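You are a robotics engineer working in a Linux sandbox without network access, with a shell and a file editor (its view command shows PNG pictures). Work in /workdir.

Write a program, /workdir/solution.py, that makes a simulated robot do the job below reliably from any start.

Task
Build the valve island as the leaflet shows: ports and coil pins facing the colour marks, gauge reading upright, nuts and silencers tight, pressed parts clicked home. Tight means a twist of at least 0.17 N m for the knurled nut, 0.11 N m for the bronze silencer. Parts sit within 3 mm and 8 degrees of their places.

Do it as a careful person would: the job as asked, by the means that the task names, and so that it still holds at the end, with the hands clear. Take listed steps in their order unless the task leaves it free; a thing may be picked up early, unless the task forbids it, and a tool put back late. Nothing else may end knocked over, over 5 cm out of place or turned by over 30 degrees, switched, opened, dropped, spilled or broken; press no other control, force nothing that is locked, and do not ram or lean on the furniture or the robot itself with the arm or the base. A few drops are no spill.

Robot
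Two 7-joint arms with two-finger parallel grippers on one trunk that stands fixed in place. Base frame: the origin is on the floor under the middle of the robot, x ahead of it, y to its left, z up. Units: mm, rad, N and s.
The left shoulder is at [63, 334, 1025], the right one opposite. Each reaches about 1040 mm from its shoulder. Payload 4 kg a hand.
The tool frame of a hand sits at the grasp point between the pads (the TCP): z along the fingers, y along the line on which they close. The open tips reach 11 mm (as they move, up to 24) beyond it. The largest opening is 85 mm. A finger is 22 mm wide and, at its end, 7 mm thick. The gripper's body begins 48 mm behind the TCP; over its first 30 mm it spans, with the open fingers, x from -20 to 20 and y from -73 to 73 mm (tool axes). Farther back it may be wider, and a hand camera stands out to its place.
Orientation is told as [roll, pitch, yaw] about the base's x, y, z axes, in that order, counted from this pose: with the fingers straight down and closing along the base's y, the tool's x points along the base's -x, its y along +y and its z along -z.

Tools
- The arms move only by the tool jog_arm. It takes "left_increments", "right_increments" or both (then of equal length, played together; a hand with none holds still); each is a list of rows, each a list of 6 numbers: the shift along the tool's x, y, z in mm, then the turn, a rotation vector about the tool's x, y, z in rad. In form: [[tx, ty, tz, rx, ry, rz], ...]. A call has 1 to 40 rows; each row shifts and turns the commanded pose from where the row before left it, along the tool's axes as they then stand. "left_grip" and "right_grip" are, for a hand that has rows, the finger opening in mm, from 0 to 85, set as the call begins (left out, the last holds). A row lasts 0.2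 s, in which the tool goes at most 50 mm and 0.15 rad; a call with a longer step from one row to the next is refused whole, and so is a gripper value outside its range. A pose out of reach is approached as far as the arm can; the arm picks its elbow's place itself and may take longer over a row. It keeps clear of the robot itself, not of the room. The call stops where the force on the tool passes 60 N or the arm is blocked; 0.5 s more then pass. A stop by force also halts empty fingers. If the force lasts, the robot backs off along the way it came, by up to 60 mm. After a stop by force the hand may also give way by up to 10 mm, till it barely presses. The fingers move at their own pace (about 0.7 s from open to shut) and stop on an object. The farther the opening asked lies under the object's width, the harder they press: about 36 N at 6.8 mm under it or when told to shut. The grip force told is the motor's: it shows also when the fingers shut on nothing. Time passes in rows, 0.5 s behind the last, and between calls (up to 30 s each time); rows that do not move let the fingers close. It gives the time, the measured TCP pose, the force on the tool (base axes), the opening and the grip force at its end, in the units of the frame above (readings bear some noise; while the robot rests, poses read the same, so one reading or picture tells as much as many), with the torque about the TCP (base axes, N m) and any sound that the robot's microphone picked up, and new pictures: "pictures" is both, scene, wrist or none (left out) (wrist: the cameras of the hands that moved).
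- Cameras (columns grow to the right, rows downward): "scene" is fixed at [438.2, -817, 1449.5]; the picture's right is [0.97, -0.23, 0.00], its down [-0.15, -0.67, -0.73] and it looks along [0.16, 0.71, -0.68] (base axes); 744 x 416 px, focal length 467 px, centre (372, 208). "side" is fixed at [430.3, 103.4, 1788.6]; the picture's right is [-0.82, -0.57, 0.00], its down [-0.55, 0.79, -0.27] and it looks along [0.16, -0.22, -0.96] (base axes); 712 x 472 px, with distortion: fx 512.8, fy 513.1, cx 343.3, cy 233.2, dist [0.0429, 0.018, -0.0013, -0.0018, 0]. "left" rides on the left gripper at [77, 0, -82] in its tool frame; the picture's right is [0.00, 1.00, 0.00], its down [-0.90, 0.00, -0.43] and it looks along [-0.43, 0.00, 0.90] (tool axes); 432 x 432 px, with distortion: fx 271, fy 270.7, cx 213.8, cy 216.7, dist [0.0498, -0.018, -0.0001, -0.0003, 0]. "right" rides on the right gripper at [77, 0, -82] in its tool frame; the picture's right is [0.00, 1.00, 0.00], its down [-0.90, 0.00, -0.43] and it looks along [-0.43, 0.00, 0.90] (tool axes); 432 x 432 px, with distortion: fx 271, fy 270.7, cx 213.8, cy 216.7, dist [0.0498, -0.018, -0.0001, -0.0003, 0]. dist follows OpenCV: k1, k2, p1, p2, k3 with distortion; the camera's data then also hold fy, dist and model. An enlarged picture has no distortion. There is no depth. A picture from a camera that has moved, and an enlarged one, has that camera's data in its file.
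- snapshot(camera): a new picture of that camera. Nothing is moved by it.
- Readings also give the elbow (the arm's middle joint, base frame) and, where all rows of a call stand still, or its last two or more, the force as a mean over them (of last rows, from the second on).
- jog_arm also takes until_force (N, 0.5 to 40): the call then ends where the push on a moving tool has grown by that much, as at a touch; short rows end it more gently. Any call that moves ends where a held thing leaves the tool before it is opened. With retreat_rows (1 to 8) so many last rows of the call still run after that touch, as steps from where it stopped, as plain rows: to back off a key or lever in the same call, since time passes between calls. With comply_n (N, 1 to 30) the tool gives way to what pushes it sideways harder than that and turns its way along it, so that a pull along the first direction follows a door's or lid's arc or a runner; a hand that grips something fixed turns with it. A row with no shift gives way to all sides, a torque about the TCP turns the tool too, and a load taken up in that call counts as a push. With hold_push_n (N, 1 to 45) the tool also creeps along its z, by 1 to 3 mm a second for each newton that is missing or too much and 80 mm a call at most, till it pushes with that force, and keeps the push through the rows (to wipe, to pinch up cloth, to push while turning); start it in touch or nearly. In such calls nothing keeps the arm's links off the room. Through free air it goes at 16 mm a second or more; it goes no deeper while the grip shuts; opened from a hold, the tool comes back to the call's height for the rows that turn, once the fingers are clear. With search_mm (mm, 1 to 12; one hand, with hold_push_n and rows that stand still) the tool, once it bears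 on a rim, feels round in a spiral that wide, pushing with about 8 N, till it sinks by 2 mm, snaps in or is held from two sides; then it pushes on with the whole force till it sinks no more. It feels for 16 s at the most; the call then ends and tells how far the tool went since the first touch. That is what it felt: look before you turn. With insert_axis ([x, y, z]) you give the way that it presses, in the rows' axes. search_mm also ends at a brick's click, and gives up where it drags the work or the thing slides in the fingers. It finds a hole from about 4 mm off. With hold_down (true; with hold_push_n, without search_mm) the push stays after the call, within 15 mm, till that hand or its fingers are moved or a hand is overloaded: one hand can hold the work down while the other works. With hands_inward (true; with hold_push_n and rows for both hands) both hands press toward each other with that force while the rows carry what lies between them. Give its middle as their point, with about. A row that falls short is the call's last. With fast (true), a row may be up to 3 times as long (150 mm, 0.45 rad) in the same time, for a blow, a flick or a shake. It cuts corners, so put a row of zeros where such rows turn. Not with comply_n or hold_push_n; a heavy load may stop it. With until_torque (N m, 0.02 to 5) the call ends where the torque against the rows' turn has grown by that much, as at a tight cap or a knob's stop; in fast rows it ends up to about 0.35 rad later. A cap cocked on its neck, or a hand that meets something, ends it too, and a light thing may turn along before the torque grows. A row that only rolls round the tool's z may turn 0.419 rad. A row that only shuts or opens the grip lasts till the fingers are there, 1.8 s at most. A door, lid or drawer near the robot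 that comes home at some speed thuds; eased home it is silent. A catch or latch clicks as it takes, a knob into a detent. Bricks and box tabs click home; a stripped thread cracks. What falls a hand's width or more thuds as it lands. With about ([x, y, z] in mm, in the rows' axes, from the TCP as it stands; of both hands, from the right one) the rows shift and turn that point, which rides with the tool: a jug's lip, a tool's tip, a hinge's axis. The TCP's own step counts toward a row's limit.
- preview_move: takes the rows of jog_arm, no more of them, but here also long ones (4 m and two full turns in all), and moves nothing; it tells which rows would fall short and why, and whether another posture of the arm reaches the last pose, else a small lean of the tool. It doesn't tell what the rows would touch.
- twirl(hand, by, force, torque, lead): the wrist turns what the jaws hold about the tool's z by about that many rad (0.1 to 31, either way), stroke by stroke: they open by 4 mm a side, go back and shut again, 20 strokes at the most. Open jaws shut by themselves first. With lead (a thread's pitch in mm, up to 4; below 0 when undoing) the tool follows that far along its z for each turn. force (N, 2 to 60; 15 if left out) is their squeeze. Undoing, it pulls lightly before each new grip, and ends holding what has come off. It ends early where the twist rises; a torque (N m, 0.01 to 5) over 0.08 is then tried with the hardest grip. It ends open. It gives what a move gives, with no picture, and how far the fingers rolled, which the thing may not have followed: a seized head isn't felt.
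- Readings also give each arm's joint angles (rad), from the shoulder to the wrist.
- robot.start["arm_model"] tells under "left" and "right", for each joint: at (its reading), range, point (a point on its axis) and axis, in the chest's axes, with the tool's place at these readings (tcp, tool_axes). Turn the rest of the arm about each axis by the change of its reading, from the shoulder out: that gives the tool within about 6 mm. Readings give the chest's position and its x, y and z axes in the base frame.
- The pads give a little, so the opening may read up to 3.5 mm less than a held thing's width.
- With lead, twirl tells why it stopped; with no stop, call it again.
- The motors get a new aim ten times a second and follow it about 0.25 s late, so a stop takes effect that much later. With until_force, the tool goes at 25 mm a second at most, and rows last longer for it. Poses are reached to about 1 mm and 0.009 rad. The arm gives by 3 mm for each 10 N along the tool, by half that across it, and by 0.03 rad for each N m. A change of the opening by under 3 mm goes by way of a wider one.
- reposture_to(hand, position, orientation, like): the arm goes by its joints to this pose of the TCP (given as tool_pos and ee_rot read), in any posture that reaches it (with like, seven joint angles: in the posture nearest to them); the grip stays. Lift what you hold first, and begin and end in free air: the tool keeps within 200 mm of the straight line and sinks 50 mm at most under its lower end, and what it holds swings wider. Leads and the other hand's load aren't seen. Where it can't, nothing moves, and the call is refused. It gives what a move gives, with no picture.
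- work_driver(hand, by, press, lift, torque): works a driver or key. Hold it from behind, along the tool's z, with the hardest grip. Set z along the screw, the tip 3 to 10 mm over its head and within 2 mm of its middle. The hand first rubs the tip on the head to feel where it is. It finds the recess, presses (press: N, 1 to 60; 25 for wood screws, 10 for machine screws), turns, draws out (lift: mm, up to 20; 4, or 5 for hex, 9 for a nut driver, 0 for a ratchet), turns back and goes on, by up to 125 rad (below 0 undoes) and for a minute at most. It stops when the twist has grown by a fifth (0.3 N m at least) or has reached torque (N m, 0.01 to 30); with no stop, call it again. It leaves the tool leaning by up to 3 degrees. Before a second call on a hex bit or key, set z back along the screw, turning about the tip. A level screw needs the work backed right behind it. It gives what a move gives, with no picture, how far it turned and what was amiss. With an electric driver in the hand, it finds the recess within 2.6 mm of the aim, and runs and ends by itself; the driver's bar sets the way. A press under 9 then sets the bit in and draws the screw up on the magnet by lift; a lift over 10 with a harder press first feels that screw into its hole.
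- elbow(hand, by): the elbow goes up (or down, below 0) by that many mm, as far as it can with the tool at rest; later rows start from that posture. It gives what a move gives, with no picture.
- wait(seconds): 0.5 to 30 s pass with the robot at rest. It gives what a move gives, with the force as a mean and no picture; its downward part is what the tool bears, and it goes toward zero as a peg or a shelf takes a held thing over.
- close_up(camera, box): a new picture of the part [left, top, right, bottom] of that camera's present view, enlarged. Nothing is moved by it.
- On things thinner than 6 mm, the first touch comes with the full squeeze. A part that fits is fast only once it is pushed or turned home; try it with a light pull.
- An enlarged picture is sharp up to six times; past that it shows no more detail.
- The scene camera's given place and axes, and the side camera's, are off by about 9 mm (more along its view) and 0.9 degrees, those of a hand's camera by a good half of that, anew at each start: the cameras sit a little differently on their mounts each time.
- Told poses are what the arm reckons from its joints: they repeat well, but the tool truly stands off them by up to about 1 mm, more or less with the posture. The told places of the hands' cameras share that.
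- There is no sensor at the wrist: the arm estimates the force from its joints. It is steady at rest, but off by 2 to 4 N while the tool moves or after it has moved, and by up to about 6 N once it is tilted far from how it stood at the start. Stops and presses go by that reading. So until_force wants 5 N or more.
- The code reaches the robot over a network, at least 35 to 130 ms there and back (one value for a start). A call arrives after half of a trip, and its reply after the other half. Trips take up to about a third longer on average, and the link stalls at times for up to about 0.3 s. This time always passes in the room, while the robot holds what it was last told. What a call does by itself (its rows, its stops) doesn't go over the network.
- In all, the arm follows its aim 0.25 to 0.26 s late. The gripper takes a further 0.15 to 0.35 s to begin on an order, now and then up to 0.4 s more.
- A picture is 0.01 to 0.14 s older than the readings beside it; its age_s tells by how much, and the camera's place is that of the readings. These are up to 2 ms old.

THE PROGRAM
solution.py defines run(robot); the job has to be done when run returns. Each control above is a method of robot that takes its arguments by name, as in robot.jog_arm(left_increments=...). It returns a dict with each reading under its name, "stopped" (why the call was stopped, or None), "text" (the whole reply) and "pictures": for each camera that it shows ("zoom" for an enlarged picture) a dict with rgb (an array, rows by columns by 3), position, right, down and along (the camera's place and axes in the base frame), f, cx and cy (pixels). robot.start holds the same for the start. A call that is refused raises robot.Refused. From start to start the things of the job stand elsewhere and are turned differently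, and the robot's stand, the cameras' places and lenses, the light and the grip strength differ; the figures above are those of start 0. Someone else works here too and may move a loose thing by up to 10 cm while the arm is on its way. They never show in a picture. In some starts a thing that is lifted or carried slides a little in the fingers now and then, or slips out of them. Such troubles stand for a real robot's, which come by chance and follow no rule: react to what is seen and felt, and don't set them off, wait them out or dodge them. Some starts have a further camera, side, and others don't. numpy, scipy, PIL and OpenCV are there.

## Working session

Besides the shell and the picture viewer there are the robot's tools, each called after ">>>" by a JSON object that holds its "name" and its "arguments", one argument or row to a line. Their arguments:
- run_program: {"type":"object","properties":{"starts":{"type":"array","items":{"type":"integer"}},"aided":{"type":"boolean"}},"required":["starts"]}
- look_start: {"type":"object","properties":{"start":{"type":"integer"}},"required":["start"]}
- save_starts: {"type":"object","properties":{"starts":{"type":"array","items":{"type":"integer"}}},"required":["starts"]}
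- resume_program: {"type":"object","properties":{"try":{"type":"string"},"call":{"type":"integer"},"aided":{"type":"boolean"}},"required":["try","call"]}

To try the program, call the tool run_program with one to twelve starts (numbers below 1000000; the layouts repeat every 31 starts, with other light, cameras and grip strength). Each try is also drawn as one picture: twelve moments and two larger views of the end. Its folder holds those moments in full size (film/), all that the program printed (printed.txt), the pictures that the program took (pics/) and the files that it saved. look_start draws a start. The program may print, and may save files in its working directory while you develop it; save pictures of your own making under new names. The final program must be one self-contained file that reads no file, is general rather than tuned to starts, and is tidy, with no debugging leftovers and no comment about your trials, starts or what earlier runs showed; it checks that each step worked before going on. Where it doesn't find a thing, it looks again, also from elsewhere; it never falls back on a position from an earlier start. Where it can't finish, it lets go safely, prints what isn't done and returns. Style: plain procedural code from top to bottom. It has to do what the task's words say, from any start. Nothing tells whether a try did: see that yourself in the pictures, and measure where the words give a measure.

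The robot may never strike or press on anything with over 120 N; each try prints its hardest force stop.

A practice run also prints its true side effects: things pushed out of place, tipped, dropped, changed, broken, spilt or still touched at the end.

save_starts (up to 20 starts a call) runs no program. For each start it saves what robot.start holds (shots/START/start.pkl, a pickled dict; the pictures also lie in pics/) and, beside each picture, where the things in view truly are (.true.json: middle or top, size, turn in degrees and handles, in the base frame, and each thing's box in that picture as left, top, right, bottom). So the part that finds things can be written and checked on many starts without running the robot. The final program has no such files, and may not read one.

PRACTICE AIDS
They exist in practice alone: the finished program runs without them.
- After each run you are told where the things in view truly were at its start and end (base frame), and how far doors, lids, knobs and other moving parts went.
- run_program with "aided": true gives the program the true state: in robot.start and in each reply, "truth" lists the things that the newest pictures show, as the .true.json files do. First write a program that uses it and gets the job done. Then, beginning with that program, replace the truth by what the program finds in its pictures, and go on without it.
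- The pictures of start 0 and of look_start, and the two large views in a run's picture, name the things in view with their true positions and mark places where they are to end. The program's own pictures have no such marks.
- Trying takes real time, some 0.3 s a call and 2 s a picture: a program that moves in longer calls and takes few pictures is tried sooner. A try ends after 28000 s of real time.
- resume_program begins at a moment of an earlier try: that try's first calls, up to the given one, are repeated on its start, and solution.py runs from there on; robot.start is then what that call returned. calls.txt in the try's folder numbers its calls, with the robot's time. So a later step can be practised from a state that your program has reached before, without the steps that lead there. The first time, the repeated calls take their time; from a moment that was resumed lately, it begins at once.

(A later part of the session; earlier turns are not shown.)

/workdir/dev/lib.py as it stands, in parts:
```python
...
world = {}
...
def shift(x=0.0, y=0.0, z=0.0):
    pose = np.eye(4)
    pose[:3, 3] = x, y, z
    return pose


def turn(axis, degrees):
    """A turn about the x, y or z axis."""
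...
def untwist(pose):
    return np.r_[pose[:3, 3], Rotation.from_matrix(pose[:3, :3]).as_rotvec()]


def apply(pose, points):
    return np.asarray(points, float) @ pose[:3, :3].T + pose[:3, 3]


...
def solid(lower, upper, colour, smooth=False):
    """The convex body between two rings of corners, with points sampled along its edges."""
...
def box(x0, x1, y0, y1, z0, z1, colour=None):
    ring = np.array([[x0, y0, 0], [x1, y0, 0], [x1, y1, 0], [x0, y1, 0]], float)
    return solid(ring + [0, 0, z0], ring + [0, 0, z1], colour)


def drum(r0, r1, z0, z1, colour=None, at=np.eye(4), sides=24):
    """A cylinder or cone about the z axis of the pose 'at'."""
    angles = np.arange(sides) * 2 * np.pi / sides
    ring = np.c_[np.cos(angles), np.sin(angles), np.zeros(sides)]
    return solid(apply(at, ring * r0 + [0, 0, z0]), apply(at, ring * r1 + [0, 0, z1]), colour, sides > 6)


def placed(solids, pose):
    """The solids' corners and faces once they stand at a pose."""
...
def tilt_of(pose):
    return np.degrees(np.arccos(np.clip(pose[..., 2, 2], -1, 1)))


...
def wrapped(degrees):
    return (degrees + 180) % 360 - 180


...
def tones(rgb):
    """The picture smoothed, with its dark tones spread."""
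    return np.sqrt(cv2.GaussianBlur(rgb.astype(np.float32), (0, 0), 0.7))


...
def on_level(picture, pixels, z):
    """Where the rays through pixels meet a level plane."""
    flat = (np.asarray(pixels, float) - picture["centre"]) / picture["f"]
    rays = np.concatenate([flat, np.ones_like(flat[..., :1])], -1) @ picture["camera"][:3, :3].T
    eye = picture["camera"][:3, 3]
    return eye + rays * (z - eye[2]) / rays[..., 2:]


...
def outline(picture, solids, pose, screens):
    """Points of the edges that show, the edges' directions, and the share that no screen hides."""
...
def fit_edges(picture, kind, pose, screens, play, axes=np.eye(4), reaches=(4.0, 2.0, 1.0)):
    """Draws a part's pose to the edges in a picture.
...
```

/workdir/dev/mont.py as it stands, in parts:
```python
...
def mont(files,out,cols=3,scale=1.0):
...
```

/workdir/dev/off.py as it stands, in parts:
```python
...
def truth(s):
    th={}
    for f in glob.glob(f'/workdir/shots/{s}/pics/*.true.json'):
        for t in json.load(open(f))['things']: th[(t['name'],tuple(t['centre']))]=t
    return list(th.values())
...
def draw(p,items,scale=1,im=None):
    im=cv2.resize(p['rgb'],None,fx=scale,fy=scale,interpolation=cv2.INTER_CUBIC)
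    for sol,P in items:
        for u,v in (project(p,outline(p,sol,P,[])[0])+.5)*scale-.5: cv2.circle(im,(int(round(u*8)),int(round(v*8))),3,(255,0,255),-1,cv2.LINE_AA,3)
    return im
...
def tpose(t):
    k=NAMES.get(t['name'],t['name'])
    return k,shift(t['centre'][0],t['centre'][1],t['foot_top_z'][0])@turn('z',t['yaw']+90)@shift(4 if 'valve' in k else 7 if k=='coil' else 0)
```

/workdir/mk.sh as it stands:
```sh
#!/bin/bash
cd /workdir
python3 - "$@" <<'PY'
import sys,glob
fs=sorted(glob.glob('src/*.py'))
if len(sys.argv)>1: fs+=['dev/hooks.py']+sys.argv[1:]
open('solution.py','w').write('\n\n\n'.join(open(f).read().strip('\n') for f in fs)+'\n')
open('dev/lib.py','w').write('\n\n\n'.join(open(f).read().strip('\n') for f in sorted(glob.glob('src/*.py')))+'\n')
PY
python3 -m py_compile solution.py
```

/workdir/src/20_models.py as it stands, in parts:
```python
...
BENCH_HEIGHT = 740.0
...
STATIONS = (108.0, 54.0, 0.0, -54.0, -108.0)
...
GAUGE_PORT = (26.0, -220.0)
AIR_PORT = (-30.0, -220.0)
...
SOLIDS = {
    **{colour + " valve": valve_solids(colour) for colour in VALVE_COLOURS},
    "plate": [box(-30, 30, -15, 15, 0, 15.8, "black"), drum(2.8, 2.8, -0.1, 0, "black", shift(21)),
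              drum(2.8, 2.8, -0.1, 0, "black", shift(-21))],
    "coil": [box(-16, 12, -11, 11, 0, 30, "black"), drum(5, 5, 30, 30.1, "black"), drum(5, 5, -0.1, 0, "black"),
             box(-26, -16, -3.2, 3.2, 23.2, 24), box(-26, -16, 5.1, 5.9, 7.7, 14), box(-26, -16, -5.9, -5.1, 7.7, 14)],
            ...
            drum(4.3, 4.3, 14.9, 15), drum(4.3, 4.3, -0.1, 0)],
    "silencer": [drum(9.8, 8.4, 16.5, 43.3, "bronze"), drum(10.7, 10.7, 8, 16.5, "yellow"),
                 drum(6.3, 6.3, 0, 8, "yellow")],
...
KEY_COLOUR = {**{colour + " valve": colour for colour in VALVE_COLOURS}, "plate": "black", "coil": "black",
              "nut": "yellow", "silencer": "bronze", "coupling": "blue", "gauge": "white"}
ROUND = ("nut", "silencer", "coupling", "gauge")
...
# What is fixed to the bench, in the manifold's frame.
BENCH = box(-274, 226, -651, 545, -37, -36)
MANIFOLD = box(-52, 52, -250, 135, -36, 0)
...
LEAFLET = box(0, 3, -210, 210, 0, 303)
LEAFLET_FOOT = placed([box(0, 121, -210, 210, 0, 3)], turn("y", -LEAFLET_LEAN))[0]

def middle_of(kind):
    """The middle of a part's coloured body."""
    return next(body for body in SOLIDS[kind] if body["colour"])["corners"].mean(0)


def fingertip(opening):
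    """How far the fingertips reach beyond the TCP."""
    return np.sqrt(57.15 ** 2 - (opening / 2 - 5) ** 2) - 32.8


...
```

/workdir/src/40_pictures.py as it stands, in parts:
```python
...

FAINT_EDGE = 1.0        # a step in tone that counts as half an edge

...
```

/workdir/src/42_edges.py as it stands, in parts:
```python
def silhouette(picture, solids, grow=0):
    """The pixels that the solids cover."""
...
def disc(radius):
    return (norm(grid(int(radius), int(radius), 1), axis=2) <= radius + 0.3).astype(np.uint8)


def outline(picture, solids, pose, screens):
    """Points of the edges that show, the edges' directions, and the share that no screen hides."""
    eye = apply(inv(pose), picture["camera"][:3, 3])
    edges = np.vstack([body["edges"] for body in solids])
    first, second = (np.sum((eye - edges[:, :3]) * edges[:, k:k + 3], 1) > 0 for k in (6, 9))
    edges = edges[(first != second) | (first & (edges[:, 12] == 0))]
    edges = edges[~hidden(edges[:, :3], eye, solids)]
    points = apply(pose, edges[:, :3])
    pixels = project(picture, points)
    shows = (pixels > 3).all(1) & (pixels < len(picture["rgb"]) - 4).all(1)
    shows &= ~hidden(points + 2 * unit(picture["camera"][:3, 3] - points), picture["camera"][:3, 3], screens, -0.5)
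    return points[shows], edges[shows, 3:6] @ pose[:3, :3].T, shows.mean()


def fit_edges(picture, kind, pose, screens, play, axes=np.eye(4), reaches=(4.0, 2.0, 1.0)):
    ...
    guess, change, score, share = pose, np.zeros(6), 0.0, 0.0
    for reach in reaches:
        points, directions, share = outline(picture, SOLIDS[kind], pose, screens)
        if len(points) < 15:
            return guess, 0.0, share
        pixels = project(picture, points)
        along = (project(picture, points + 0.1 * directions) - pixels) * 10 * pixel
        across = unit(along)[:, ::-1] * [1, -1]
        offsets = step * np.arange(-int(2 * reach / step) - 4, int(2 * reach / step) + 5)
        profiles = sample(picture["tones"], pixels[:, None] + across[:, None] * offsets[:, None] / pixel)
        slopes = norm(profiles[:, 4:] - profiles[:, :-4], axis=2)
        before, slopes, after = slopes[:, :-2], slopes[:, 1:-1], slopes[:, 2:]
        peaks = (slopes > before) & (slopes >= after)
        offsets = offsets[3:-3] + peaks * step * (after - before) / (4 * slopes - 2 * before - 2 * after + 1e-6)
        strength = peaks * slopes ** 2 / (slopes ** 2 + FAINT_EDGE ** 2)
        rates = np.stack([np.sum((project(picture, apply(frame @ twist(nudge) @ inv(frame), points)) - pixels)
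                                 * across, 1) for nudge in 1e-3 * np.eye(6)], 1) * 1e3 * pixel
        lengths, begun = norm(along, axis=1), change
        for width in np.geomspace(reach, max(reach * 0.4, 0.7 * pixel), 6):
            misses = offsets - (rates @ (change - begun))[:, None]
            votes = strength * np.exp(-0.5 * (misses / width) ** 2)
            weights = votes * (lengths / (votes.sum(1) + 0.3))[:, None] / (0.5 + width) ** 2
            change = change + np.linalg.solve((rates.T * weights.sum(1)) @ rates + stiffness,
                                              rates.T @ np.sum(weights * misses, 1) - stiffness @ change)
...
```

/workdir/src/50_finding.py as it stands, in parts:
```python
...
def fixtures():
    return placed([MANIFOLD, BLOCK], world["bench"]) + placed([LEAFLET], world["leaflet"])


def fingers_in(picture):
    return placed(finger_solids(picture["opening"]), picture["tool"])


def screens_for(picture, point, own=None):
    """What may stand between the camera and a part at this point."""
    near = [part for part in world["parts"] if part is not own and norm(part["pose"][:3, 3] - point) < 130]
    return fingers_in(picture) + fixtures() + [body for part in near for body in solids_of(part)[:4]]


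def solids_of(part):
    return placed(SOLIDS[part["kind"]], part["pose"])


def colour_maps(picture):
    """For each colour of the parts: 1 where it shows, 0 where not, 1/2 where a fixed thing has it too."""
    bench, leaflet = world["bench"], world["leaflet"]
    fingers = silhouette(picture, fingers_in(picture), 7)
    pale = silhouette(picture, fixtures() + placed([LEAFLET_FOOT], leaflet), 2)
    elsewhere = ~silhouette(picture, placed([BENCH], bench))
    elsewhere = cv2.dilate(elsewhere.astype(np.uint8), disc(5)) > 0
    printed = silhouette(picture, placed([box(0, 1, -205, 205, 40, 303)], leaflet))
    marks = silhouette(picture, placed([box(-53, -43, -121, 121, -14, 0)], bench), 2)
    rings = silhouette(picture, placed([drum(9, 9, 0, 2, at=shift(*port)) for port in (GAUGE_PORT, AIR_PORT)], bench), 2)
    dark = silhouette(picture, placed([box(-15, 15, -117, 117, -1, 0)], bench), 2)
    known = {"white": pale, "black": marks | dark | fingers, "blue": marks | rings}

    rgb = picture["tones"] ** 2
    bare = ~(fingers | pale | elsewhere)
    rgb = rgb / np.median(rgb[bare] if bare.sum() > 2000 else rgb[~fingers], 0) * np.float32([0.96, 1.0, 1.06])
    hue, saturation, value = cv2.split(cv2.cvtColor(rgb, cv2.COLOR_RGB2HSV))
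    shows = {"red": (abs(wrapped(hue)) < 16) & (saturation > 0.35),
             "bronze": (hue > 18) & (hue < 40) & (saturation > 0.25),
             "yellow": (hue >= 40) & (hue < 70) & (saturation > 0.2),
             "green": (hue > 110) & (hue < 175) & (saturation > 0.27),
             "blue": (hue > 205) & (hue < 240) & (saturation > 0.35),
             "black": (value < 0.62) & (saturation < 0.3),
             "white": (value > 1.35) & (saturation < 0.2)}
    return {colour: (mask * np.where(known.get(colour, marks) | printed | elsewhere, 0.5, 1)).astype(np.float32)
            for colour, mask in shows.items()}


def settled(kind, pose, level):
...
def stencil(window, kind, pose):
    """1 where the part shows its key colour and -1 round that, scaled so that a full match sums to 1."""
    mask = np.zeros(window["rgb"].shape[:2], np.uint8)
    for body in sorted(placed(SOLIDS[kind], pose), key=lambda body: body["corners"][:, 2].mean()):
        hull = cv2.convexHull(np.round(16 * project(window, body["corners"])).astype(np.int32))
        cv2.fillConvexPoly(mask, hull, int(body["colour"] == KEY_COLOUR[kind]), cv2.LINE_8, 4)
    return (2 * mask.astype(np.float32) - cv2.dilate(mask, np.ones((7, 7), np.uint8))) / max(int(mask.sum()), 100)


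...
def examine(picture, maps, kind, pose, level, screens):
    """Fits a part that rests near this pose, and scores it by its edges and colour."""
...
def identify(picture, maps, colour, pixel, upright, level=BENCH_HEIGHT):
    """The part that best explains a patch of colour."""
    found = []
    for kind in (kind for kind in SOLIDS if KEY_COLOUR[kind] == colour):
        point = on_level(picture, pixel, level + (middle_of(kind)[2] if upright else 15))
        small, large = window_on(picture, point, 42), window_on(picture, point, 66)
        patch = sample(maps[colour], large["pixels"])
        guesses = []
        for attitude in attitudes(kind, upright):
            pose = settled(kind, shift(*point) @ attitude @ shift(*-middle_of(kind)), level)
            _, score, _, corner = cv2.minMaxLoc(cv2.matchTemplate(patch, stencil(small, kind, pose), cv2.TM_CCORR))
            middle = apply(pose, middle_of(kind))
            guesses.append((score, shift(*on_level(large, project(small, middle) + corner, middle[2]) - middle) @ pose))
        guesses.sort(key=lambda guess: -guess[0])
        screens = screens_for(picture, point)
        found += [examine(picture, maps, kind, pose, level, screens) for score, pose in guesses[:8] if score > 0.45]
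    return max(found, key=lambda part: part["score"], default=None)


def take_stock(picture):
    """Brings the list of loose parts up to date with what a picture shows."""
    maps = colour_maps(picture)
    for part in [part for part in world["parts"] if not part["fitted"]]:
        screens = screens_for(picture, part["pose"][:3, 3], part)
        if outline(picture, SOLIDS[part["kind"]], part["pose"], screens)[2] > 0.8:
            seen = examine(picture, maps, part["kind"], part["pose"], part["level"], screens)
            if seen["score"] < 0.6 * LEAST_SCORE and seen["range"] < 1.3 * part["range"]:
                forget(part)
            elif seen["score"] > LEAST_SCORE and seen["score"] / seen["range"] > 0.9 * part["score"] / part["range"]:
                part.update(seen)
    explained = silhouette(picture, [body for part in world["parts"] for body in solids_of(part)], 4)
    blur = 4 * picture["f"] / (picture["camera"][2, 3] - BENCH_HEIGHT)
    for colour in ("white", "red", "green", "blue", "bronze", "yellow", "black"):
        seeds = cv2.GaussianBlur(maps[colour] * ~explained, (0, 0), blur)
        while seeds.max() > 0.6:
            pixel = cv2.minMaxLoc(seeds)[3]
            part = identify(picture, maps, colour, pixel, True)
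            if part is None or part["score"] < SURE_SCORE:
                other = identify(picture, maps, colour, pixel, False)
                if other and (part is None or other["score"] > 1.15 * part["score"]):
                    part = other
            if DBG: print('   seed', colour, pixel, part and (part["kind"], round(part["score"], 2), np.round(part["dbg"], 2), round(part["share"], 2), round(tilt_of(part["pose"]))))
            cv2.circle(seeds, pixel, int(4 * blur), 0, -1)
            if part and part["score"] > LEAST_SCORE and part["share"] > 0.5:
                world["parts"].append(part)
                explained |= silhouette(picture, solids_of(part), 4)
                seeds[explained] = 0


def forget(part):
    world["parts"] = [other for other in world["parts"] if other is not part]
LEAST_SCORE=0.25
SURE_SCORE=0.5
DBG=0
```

View /workdir/pics/m.png

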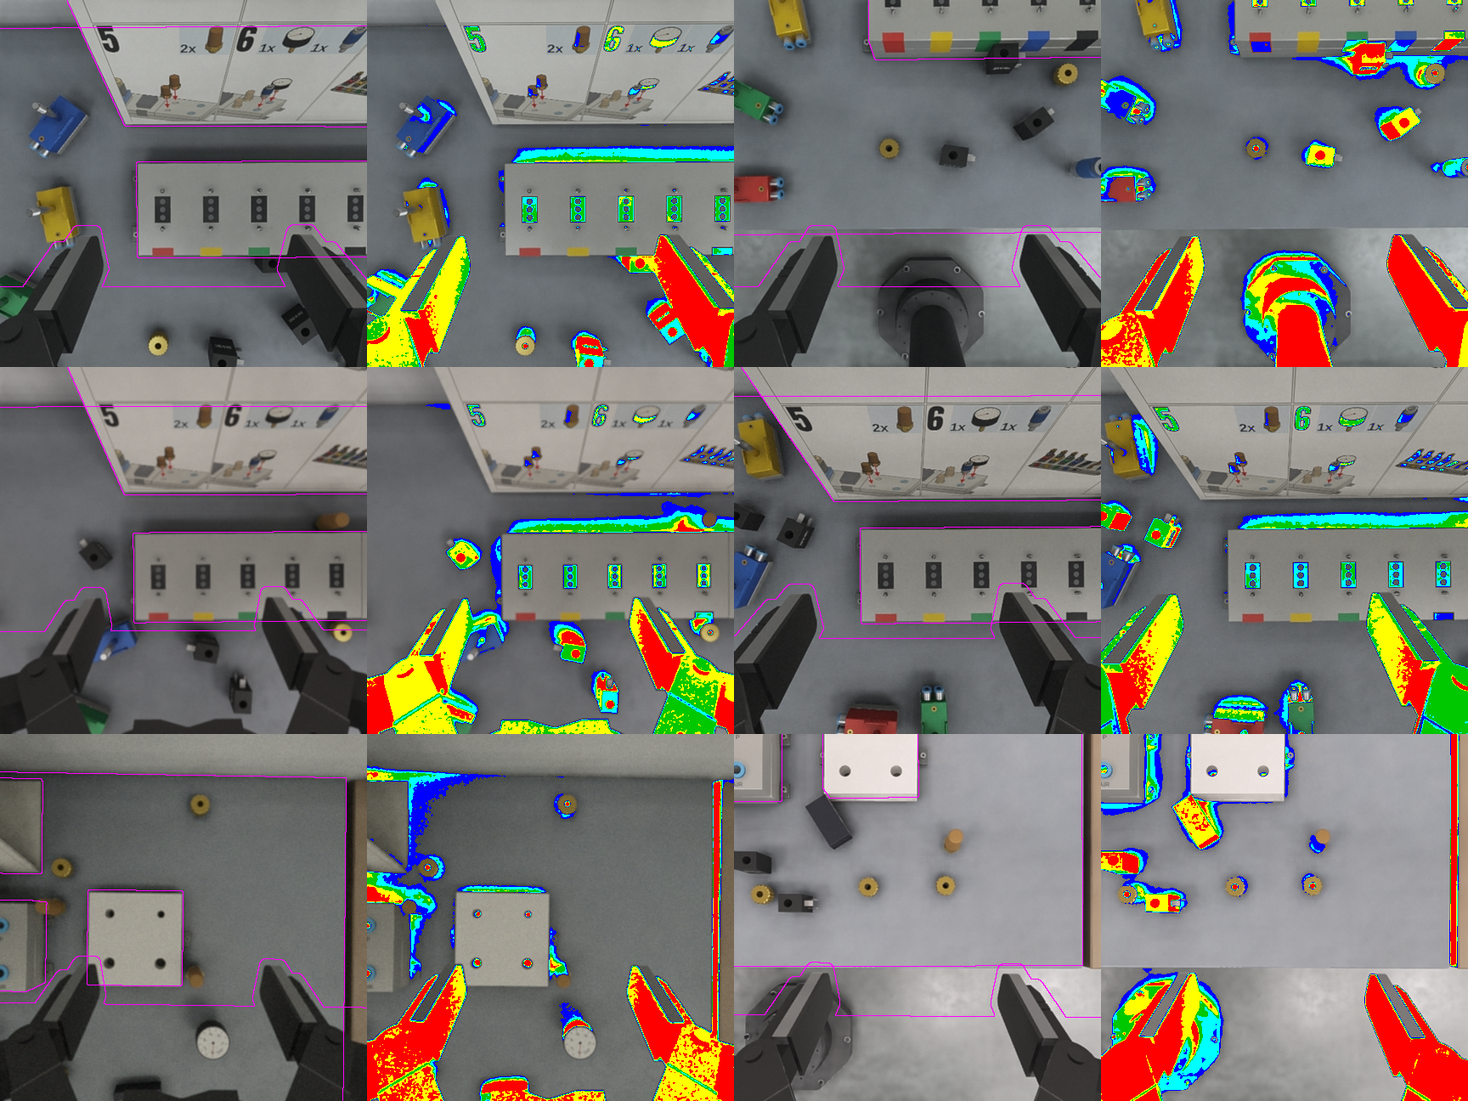

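```bash
cd /workdir && cat > dev/ed.py <<'E'
def rep(p,*pairs):
    p='/workdir/'+p;s=open(p).read()
    for a,b in zip(pairs[::2],pairs[1::2]):
        assert s.count(a)==1,(s.count(a),a)
        s=s.replace(a,b)
    open(p,'w').write(s)
def func(p,name,new):
    import re
    p='/workdir/'+p;s=open(p).read()
    m=re.search(r'^def '+name+r'\(.*?(?=\n\n\n|\Z)',s,re.S|re.M);assert m,name
    s=s[:m.start()]+new.strip('\n')+s[m.end():]
    open(p,'w').write(re.sub(r'\n{4,}','\n\n\n',s).strip('\n')+'\n')
E
cat > t.py <<'E'
import sys;sys.path.insert(0,'dev')
from ed import *
func('src/20_models.py','finger_solids','''
def slab(half_width, lower, upper):
    """A body of one width between two cuts, each given as (from y, to y, z)."""
    rings = [np.array([[-half_width, y0, z], [half_width, y0, z], [half_width, y1, z], [-half_width, y1, z]], float)
             for y0, y1, z in (lower, upper)]
    return solid(*rings, None)


def finger_solids(opening):
    """Both fingers in the tool's frame: pad, back, knuckle and links."""
    tip, y = fingertip(opening), opening / 2
    finger = [box(-11, 11, y, y + 7.3, tip - 38, tip), slab(8, (y, y + 14, tip - 33), (y, y + 12, tip - 9)),
              slab(13.5, (y + 2, y + 28, tip - 44), (y + 2, y + 14, tip - 33)),
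              slab(19.5, (5, 21, -77), (y + 1, y + 15, tip - 38)),
              slab(13.5, (40, 73, -78), (y + 14, y + 28, tip - 44))]
    return finger + placed(finger, turn("z", 180))
''')
rep('src/42_edges.py','''screens, -0.5)''','''screens, -1.5)''','points + 2 * unit','points + 3 * unit',
'''np.arange(-int(2 * reach / step) - 4, int(2 * reach / step) + 5)''','''np.arange(-int(2 * reach / step) - 9, int(2 * reach / step) + 10)''',
'''        strength = peaks * slopes ** 2 / (slopes ** 2 + FAINT_EDGE ** 2)
''','''        sharp = slopes - cv2.erode(slopes, np.ones((1, 13), np.uint8))
        strength = peaks * sharp ** 2 / (sharp ** 2 + FAINT_EDGE ** 2)
''')
rep('src/40_pictures.py','FAINT_EDGE = 1.0','FAINT_EDGE = 0.6')
func('src/50_finding.py','colour_maps','''
def colour_maps(picture):
    """For each colour of the parts: 1 where it shows, 0 where not, 1/2 where a fixed thing has it too."""
    bench, leaflet = world["bench"], world["leaflet"]
    fingers = silhouette(picture, fingers_in(picture), 7)
    pale = silhouette(picture, fixtures() + placed([LEAFLET_FOOT], leaflet), 2)
    elsewhere = ~silhouette(picture, placed([BENCH], bench))
    elsewhere = cv2.dilate(elsewhere.astype(np.uint8), disc(5)) > 0
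    printed = silhouette(picture, placed([LEAFLET_PRINT], leaflet))
    marks, rings, gaskets = (silhouette(picture, placed(solids, bench), 2) for solids in MANIFOLD_PAINTED)
    known = {"white": pale, "black": marks | gaskets | fingers, "blue": marks | rings}

    rgb = picture["tones"] ** 2
    bare = ~(fingers | pale | elsewhere)
    rgb = rgb / np.median(rgb[bare] if bare.sum() > 2000 else rgb[~fingers], 0) * np.float32([0.96, 1.0, 1.06])
    hue, saturation, value = cv2.split(cv2.cvtColor(rgb, cv2.COLOR_RGB2HSV))
    bare = np.float32(bare & (saturation < 0.25) & (value > 0.7) & (value < 1.8))
    value /= (cv2.blur(value * bare, (91, 91)) + 0.02) / (cv2.blur(bare, (91, 91)) + 0.02)
    shows = {"red": (abs(wrapped(hue)) < 16) & (saturation > 0.35),
             "bronze": (hue > 18) & (hue < 40) & (saturation > 0.25),
             "yellow": (hue >= 40) & (hue < 70) & (saturation > 0.2),
             "green": (hue > 110) & (hue < 175) & (saturation > 0.27),
             "blue": (hue > 205) & (hue < 240) & (saturation > 0.35),
             "black": np.clip((0.72 - value) / 0.33, 0, 1.1) * (saturation < 0.3),
             "white": (value > 1.22) & (saturation < 0.2)}
    return {colour: np.float32(mask * np.where(known.get(colour, marks) | printed | elsewhere, 0.5, 1))
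            for colour, mask in shows.items()}
''')
rep('src/20_models.py','''WALL = ''','''MANIFOLD_PAINTED = ([box(-53, -43, -121, 121, -14, 0)],
                    [drum(9, 9, 0, 2, at=shift(*port)) for port in (GAUGE_PORT, AIR_PORT)],
                    [box(-15, 15, station - 9, station + 9, -1, 0) for station in STATIONS])
WALL = ''','''LEAFLET_FOOT =''','''LEAFLET_PRINT = box(0, 1, -205, 205, 40, 303)
LEAFLET_FOOT =''','BENCH = box(-274,','BENCH = box(-278,')
rep('src/50_finding.py','''    return (2 * mask.astype(np.float32) - cv2.dilate(mask, np.ones((7, 7), np.uint8))) / max(int(mask.sum()), 100)''',
'''    ring = cv2.dilate(mask, np.ones((5, 5), np.uint8)) - mask
    return np.float32(mask / max(mask.sum(), 100) - 0.6 * ring / max(ring.sum(), 1))''',
'''        seeds = cv2.GaussianBlur(maps[colour] * ~explained, (0, 0), blur)
        while seeds.max() > 0.6:
''','''        fresh = maps[colour] * ~explained
        seeds = (cv2.GaussianBlur(fresh, (0, 0), blur) - 0.6 * cv2.GaussianBlur(fresh, (0, 0), 5 * blur)) * ~blind
        while seeds.max() > 0.45:
            maps[colour][explained] = np.minimum(maps[colour][explained], 0.25)
''','int(4 * blur), 0','int(5 * blur), 0','if score > 0.45]','if score > 0.4]',
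'''    blur = 4 *''','''    blind = silhouette(picture, fingers_in(picture), 10) | np.pad(np.zeros(np.subtract(explained.shape, 24), bool), 12, constant_values=True)
    blur = 4 *''')
E
python3 t.py && ./mk.sh && python3 dev/tsurv.py 0 4 5 14 15
```

```text
start 0 24 s 17
blue valve 0.49 e0.58 t0 d0.4 a0 | nut 0.46 e0.59 t0 d0.5 | yellow valve 0.43 e0.54 t0 d2.3 a0 | coil 0.60 e0.68 t0 d0.5 a1 | coil 0.53 e0.63 t0 d2.1 a1 | red valve 0.49 e0.59 t0 d1.4 a1 | green valve 0.51 e0.61 t0 d1.7 a-1 | nut 0.47 e0.60 t0 d1.0 | coil 0.49 e0.62 t0 d1.7 a0 | nut 0.47 e0.62 t0 d1.5 | coupling 0.28 e0.60 t0 d0.2 | silencer 0.47 e0.56 t0 d1.3 | nut 0.42 e0.58 t0 d0.8 | coil 0.57 e0.69 t0 d1.1 a1 | gauge 0.57 e0.69 t0 d0.0 | silencer 0.46 e0.54 t0 d0.2 | plate 0.63 e0.87 t0 d0.3 a1
start 4 16 s 17
red valve 0.51 e0.57 t0 d1.4 a0 | blue valve 0.46 e0.57 t0 d0.4 a1 | yellow valve 0.39 e0.51 t0 d2.3 a-0 | coil 0.64 e0.75 t0 d1.2 a1 | coil 0.56 e0.70 t0 d1.6 a0 | coupling 0.37 e0.63 t0 d0.8 | nut 0.52 e0.68 t0 d0.2 | coil 0.59 e0.75 t0 d2.1 a0 | green valve 0.47 e0.56 t0 d1.0 a-0 | gauge 0.61 e0.73 t0 d0.0 | silencer 0.57 e0.69 t0 d0.3 | coil 0.63 e0.76 t0 d1.3 a0 | nut 0.48 e0.64 t0 d0.3 | silencer 0.57 e0.63 t0 d0.5 | nut 0.52 e0.68 t0 d0.3 | plate 0.62 e0.77 t0 d1.2 a0 | nut 0.51 e0.69 t0 d0.6
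start 5 29 s 17
blue valve 0.40 e0.47 t0 d0.6 a0 | silencer 0.52 e0.66 t0 d1.0 | nut 0.46 e0.59 t0 d0.2 | coil 0.46 e0.60 t0 d0.8 a0 | coil 0.52 e0.67 t0 d0.5 a0 | coil 0.61 e0.73 t0 d1.3 a0 | green valve 0.40 e0.49 t0 d0.7 a0 | nut 0.45 e0.58 t0 d0.7 | coil 0.50 e0.68 t0 d1.0 a0 | red valve 0.44 e0.52 t0 d0.9 a-0 | yellow valve 0.32 e0.51 t0 d0.5 a-0 | nut 0.47 e0.63 t0 d0.6 | nut 0.44 e0.58 t0 d0.8 | coupling 0.37 e0.56 t0 d1.1 | silencer 0.48 e0.54 t0 d0.9 | plate 0.52 e0.68 t0 d0.1 a180 | gauge 0.52 e0.61 t0 d0.0
start 14 22 s 16
blue valve 0.56 e0.66 t0 d3.7 a1 | silencer 0.49 e0.55 t0 d1.6 | nut 0.51 e0.66 t0 d3.6 | coil 0.55 e0.71 t0 d3.5 a1 | red valve 0.54 e0.64 t0 d4.4 a1 | coil 0.62 e0.76 t0 d1.9 a1 | yellow valve 0.45 e0.57 t0 d1.4 a1 | green valve 0.53 e0.62 t0 d2.9 a1 | gauge 0.38 e0.48 t0 d0.0 | coil 0.55 e0.67 t0 d1.7 a-0 | coil 0.26 e0.43 t0 d6.2 a-91 | nut 0.48 e0.62 t0 d1.4 | nut 0.45 e0.58 t0 d2.2 | plate 0.57 e0.75 t0 d0.4 a1 | silencer 0.50 e0.57 t0 d1.0 | coupling 0.28 e0.39 t66 d40.0
start 15 23 s 18
red valve 0.49 e0.59 t0 d1.0 a1 | green valve 0.47 e0.57 t0 d0.8 a-1 | blue valve 0.54 e0.63 t0 d0.8 a1 | yellow valve 0.40 e0.53 t0 d1.7 a1 | coil 0.52 e0.70 t0 d2.0 a0 | coil 0.59 e0.76 t0 d2.0 a1 | coil 0.54 e0.69 t0 d0.8 a0 | coupling 0.26 e0.38 t43 d17.5 | silencer 0.41 e0.48 t0 d1.4 | nut 0.36 e0.47 t0 d0.7 | coil 0.55 e0.65 t0 d1.1 a-0 | plate 0.27 e0.58 t90 d333.1 a65 | nut 0.38 e0.52 t0 d0.2 | nut 0.36 e0.47 t0 d0.3 | plate 0.47 e0.63 t0 d0.7 a0 | gauge 0.40 e0.46 t0 d0.0 | silencer 0.42 e0.51 t0 d1.2 | nut 0.39 e0.51 t0 d0.8
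```

```bash
cd /workdir && python3 - <<'E'
from PIL import Image
a=Image.open('pics/s14.png');b=Image.open('pics/s15.png')
m=Image.new('RGB',(1728,864));m.paste(a.crop((0,432,1728,864)),(0,0));m.paste(b.crop((0,432,1728,864)),(0,432));m.save('pics/m.png')
E
```

```text
(no output)
```

View /workdir/pics/m.png

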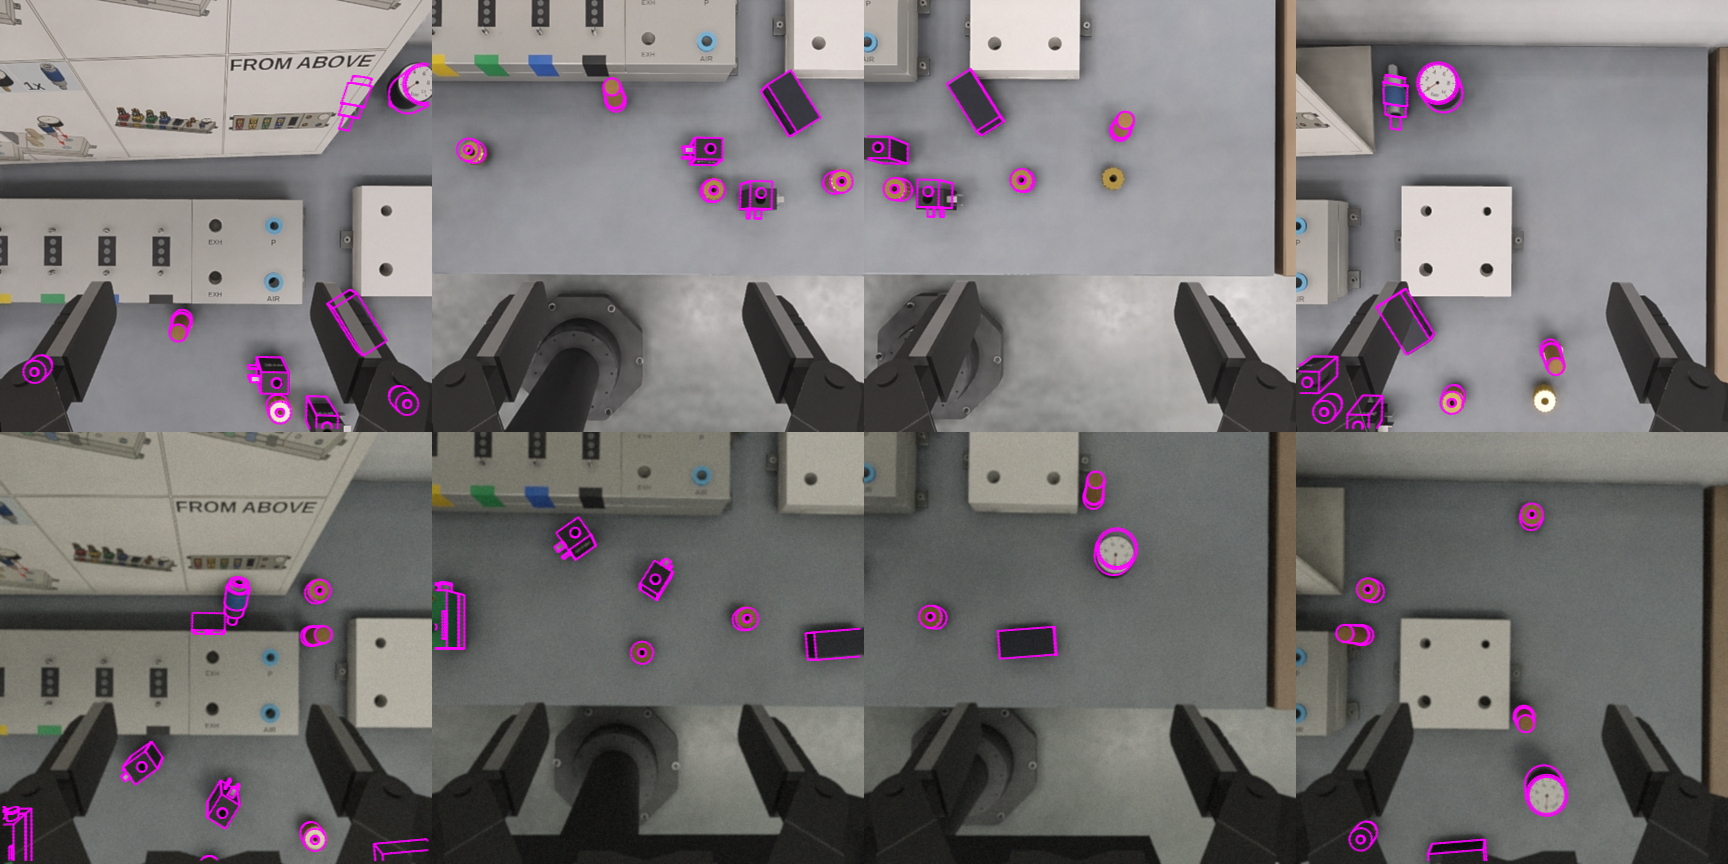

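```bash
cd /workdir && cat > t.py <<'E'
import sys;sys.path.insert(0,'dev')
from ed import *
rep('src/20_models.py','43.3, "bronze")','43.3, "yellow")','"silencer": "bronze"','"silencer": "yellow"')
rep('src/50_finding.py','''             "bronze": (hue > 18) & (hue < 40) & (saturation > 0.25),
             "yellow": (hue >= 40) & (hue < 70) & (saturation > 0.2),
''','''             "yellow": (hue > 18) & (hue < 70) & (saturation > 0.24),
''')
func('src/50_finding.py','take_stock','''
def worth(part):
    """How far a sighting can be trusted."""
    return part["score"] * part["share"] / np.sqrt(part["range"])


def take_stock(picture):
    """Brings the list of loose parts up to date with what a picture shows."""
    maps = colour_maps(picture)
    doubted = []
    for part in [part for part in world["parts"] if not part["fitted"]]:
        screens = screens_for(picture, part["pose"][:3, 3], part)
        if outline(picture, SOLIDS[part["kind"]], part["pose"], screens)[2] > 0.75 * part["share"]:
            seen = examine(picture, maps, part["kind"], part["pose"], part["level"], screens)
            if seen["score"] > SURE_SCORE:
                if worth(seen) > 0.9 * worth(part) or norm(seen["pose"][:3, 3] - part["pose"][:3, 3]) > 4:
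                    part.update(seen)
            elif seen["range"] < 1.3 * part["range"] or seen["score"] < 0.3 * LEAST_SCORE:
                forget(part)
                doubted += [seen] * (seen["score"] > LEAST_SCORE)

    explained = silhouette(picture, [body for part in world["parts"] for body in solids_of(part)], 4)
    border = np.pad(np.zeros(np.subtract(explained.shape, 24), bool), 12, constant_values=True)
    blind = silhouette(picture, fingers_in(picture), 10) | border
    blur = 4 * picture["f"] / (picture["camera"][2, 3] - BENCH_HEIGHT)
    for colour in maps:
        fresh = maps[colour] * ~explained
        seeds = (cv2.GaussianBlur(fresh, (0, 0), blur) - 0.6 * cv2.GaussianBlur(fresh, (0, 0), 5 * blur)) * ~blind
        while seeds.max() > 0.35:
            maps[colour][explained] = np.minimum(maps[colour][explained], 0.25)
            pixel = cv2.minMaxLoc(seeds)[3]
            part = identify(picture, maps, colour, pixel, True)
            if part is None or part["score"] < SURE_SCORE:
                other = identify(picture, maps, colour, pixel, False)
                if other and (part is None or other["score"] > 1.15 * part["score"]):
                    part = other
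            if DBG: print('   seed', colour, pixel, part and (part["kind"], round(part["score"], 2), np.round(part["dbg"], 2), round(part["share"], 2), round(tilt_of(part["pose"]))))
            cv2.circle(seeds, pixel, int(5 * blur), 0, -1)
            if part and part["score"] > LEAST_SCORE and part["share"] > 0.5:
                world["parts"].append(part)
                explained |= silhouette(picture, solids_of(part), 4)
                seeds[explained] = 0
    for part in doubted:
        if all(norm(centre_of(part) - centre_of(other)) > 20 for other in world["parts"]):
            world["parts"].append(part)


def centre_of(part):
    return apply(part["pose"], middle_of(part["kind"]))
''')
rep('src/50_finding.py','SURE_SCORE=0.5','SURE_SCORE=0.42','LEAST_SCORE=0.25','LEAST_SCORE=0.22',
'''    shows = {"red"''','''    shows = {"white": (value > 1.22) & (saturation < 0.2),
             "red"''',''' * (saturation < 0.3),
             "white": (value > 1.22) & (saturation < 0.2)}''',''' * (saturation < 0.3)}''')
E
python3 t.py && ./mk.sh && python3 dev/tsurv.py 14 15; cat > t.py <<'E'
import sys;sys.path.insert(0,'dev')
import meas
from off import *
def pic(i):
    im,K,C=meas.pic(i);return dict(rgb=im,tones=tones(im),f=K[0,0],centre=K[:2,2],camera=C)
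T=[tpose(t) for t in truth(0)];ims=[]
for i in (5,6,7,9,10,11,22,23,24,25,27,26):
    p=pic(i);c=on_level(p,[216,216],760);k,P=min(T,key=lambda a:norm(a[1][:2,3]-c[:2]))
    if i==26: k='gauge';P=shift(*on_level(p,[240,248],786)[:2],740)
    Q,sc,sh=fit_edges(p,k,P,[],[6,6,0,0,0,12]);Q2,sc2,_=fit_edges(p,k,Q,[],[6,6,6,5,5,12],reaches=(2,1,.6))
    e=untwist(inv(Q)@Q2);print(i,k,round(sc,2),untwist(inv(P)@Q)[:3],'free',round(sc2,2),e[:3],np.degrees(e[3:]))
    ims.append(draw(p,[(SOLIDS[k],Q)]))
mont(ims,'pics/m.png',4,.9)
E
python3 t.py
```

```text
start 14 58 s 16
nut 0.43 e0.57 t0 d2.1 | silencer 0.49 e0.55 t0 d1.4 | blue valve 0.56 e0.66 t0 d3.7 a1 | coil 0.55 e0.71 t0 d3.5 a1 | red valve 0.54 e0.64 t0 d4.4 a1 | coil 0.62 e0.76 t0 d1.9 a1 | yellow valve 0.46 e0.57 t0 d1.4 a1 | green valve 0.53 e0.62 t0 d2.9 a1 | coil 0.55 e0.67 t0 d1.7 a-0 | nut 0.42 e0.58 t0 d2.2 | coil 0.65 e0.81 t0 d0.4 a1 | plate 0.57 e0.75 t0 d0.4 a1 | gauge 0.37 e0.46 t0 d0.0 | nut 0.42 e0.58 t0 d2.2 | silencer 0.42 e0.51 t0 d1.3 | coupling 0.28 e0.39 t66 d40.0
start 15 61 s 20
red valve 0.49 e0.59 t0 d1.0 a1 | green valve 0.47 e0.57 t0 d0.8 a-1 | coil 0.52 e0.70 t0 d2.0 a0 | coil 0.59 e0.76 t0 d2.0 a1 | coil 0.54 e0.69 t0 d0.8 a0 | blue valve 0.54 e0.63 t0 d0.8 a1 | yellow valve 0.41 e0.52 t0 d1.7 a1 | coupling 0.26 e0.38 t43 d17.5 | coil 0.55 e0.65 t0 d1.1 a-0 | plate 0.27 e0.58 t90 d333.1 a65 | plate 0.22 e0.51 t90 d304.6 a66 | silencer 0.44 e0.49 t180 d279.9 | plate 0.47 e0.63 t0 d0.7 a0 | nut 0.37 e0.51 t0 d0.2 | gauge 0.41 e0.47 t0 d0.0 | silencer 0.34 e0.40 t0 d0.8 | nut 0.38 e0.51 t0 d0.8 | silencer 0.42 e0.56 t26 d54.9 | silencer 0.37 e0.43 t0 d0.3 | nut 0.35 e0.47 t0 d0.7
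5 red valve 0.61 [-0.55  0.14  0.  ] free 0.46 [ 0.04 -0.06  1.13] [-0.04 -0.13  0.02]
6 green valve 0.61 [ 0.24 -0.54  0.  ] free 0.5 [-0.3   0.1   1.12] [-0.89  0.12 -0.42]
7 green valve 0.62 [ 0.07 -0.49  0.  ] free 0.5 [-0.22 -0.    0.89] [-0.82  0.05 -0.32]
9 coil 0.78 [-0.13 -0.08 -0.  ] free 0.66 [-0.29 -0.34 -0.21] [-0.62  0.62 -0.22]
10 nut 0.84 [-0.28 -0.15 -0.  ] free 0.72 [-0.07 -0.02 -1.61] [ 0.31  0.4  -0.35]
11 nut 0.74 [ 0.83  0.56 -0.  ] free 0.64 [ 1.59  0.82 -3.32] [ 0.9  -1.2  -1.11]
22 silencer 0.66 [-0.37  0.59  0.  ] free 0.54 [ 0.07 -0.16  1.34] [-0.25 -0.24  2.76]
23 silencer 0.68 [-0.85  0.41 -0.  ] free 0.63 [-2.4  -0.29 -0.88] [-0.36  2.12  0.29]
24 coupling 0.95 [ 0.6  -0.43  0.  ] free 0.93 [-0.1   0.15  0.07] [ 0.19  0.11 -0.05]
25 coupling 0.8 [ 0.52 -0.06 -0.  ] free 0.72 [ 0.19  0.18 -0.28] [-0.09  0.05 -3.07]
27 plate 0.76 [-0.46  0.51 -0.  ] free 0.7 [-0.9   0.73 -1.46] [ 0.36  0.02 -0.02]
26 gauge 0.46 [ 0.27  0.94 -0.  ] free 0.68 [-0.45 -0.77 -5.4 ] [ 0.2  -0.24 -0.26]
```

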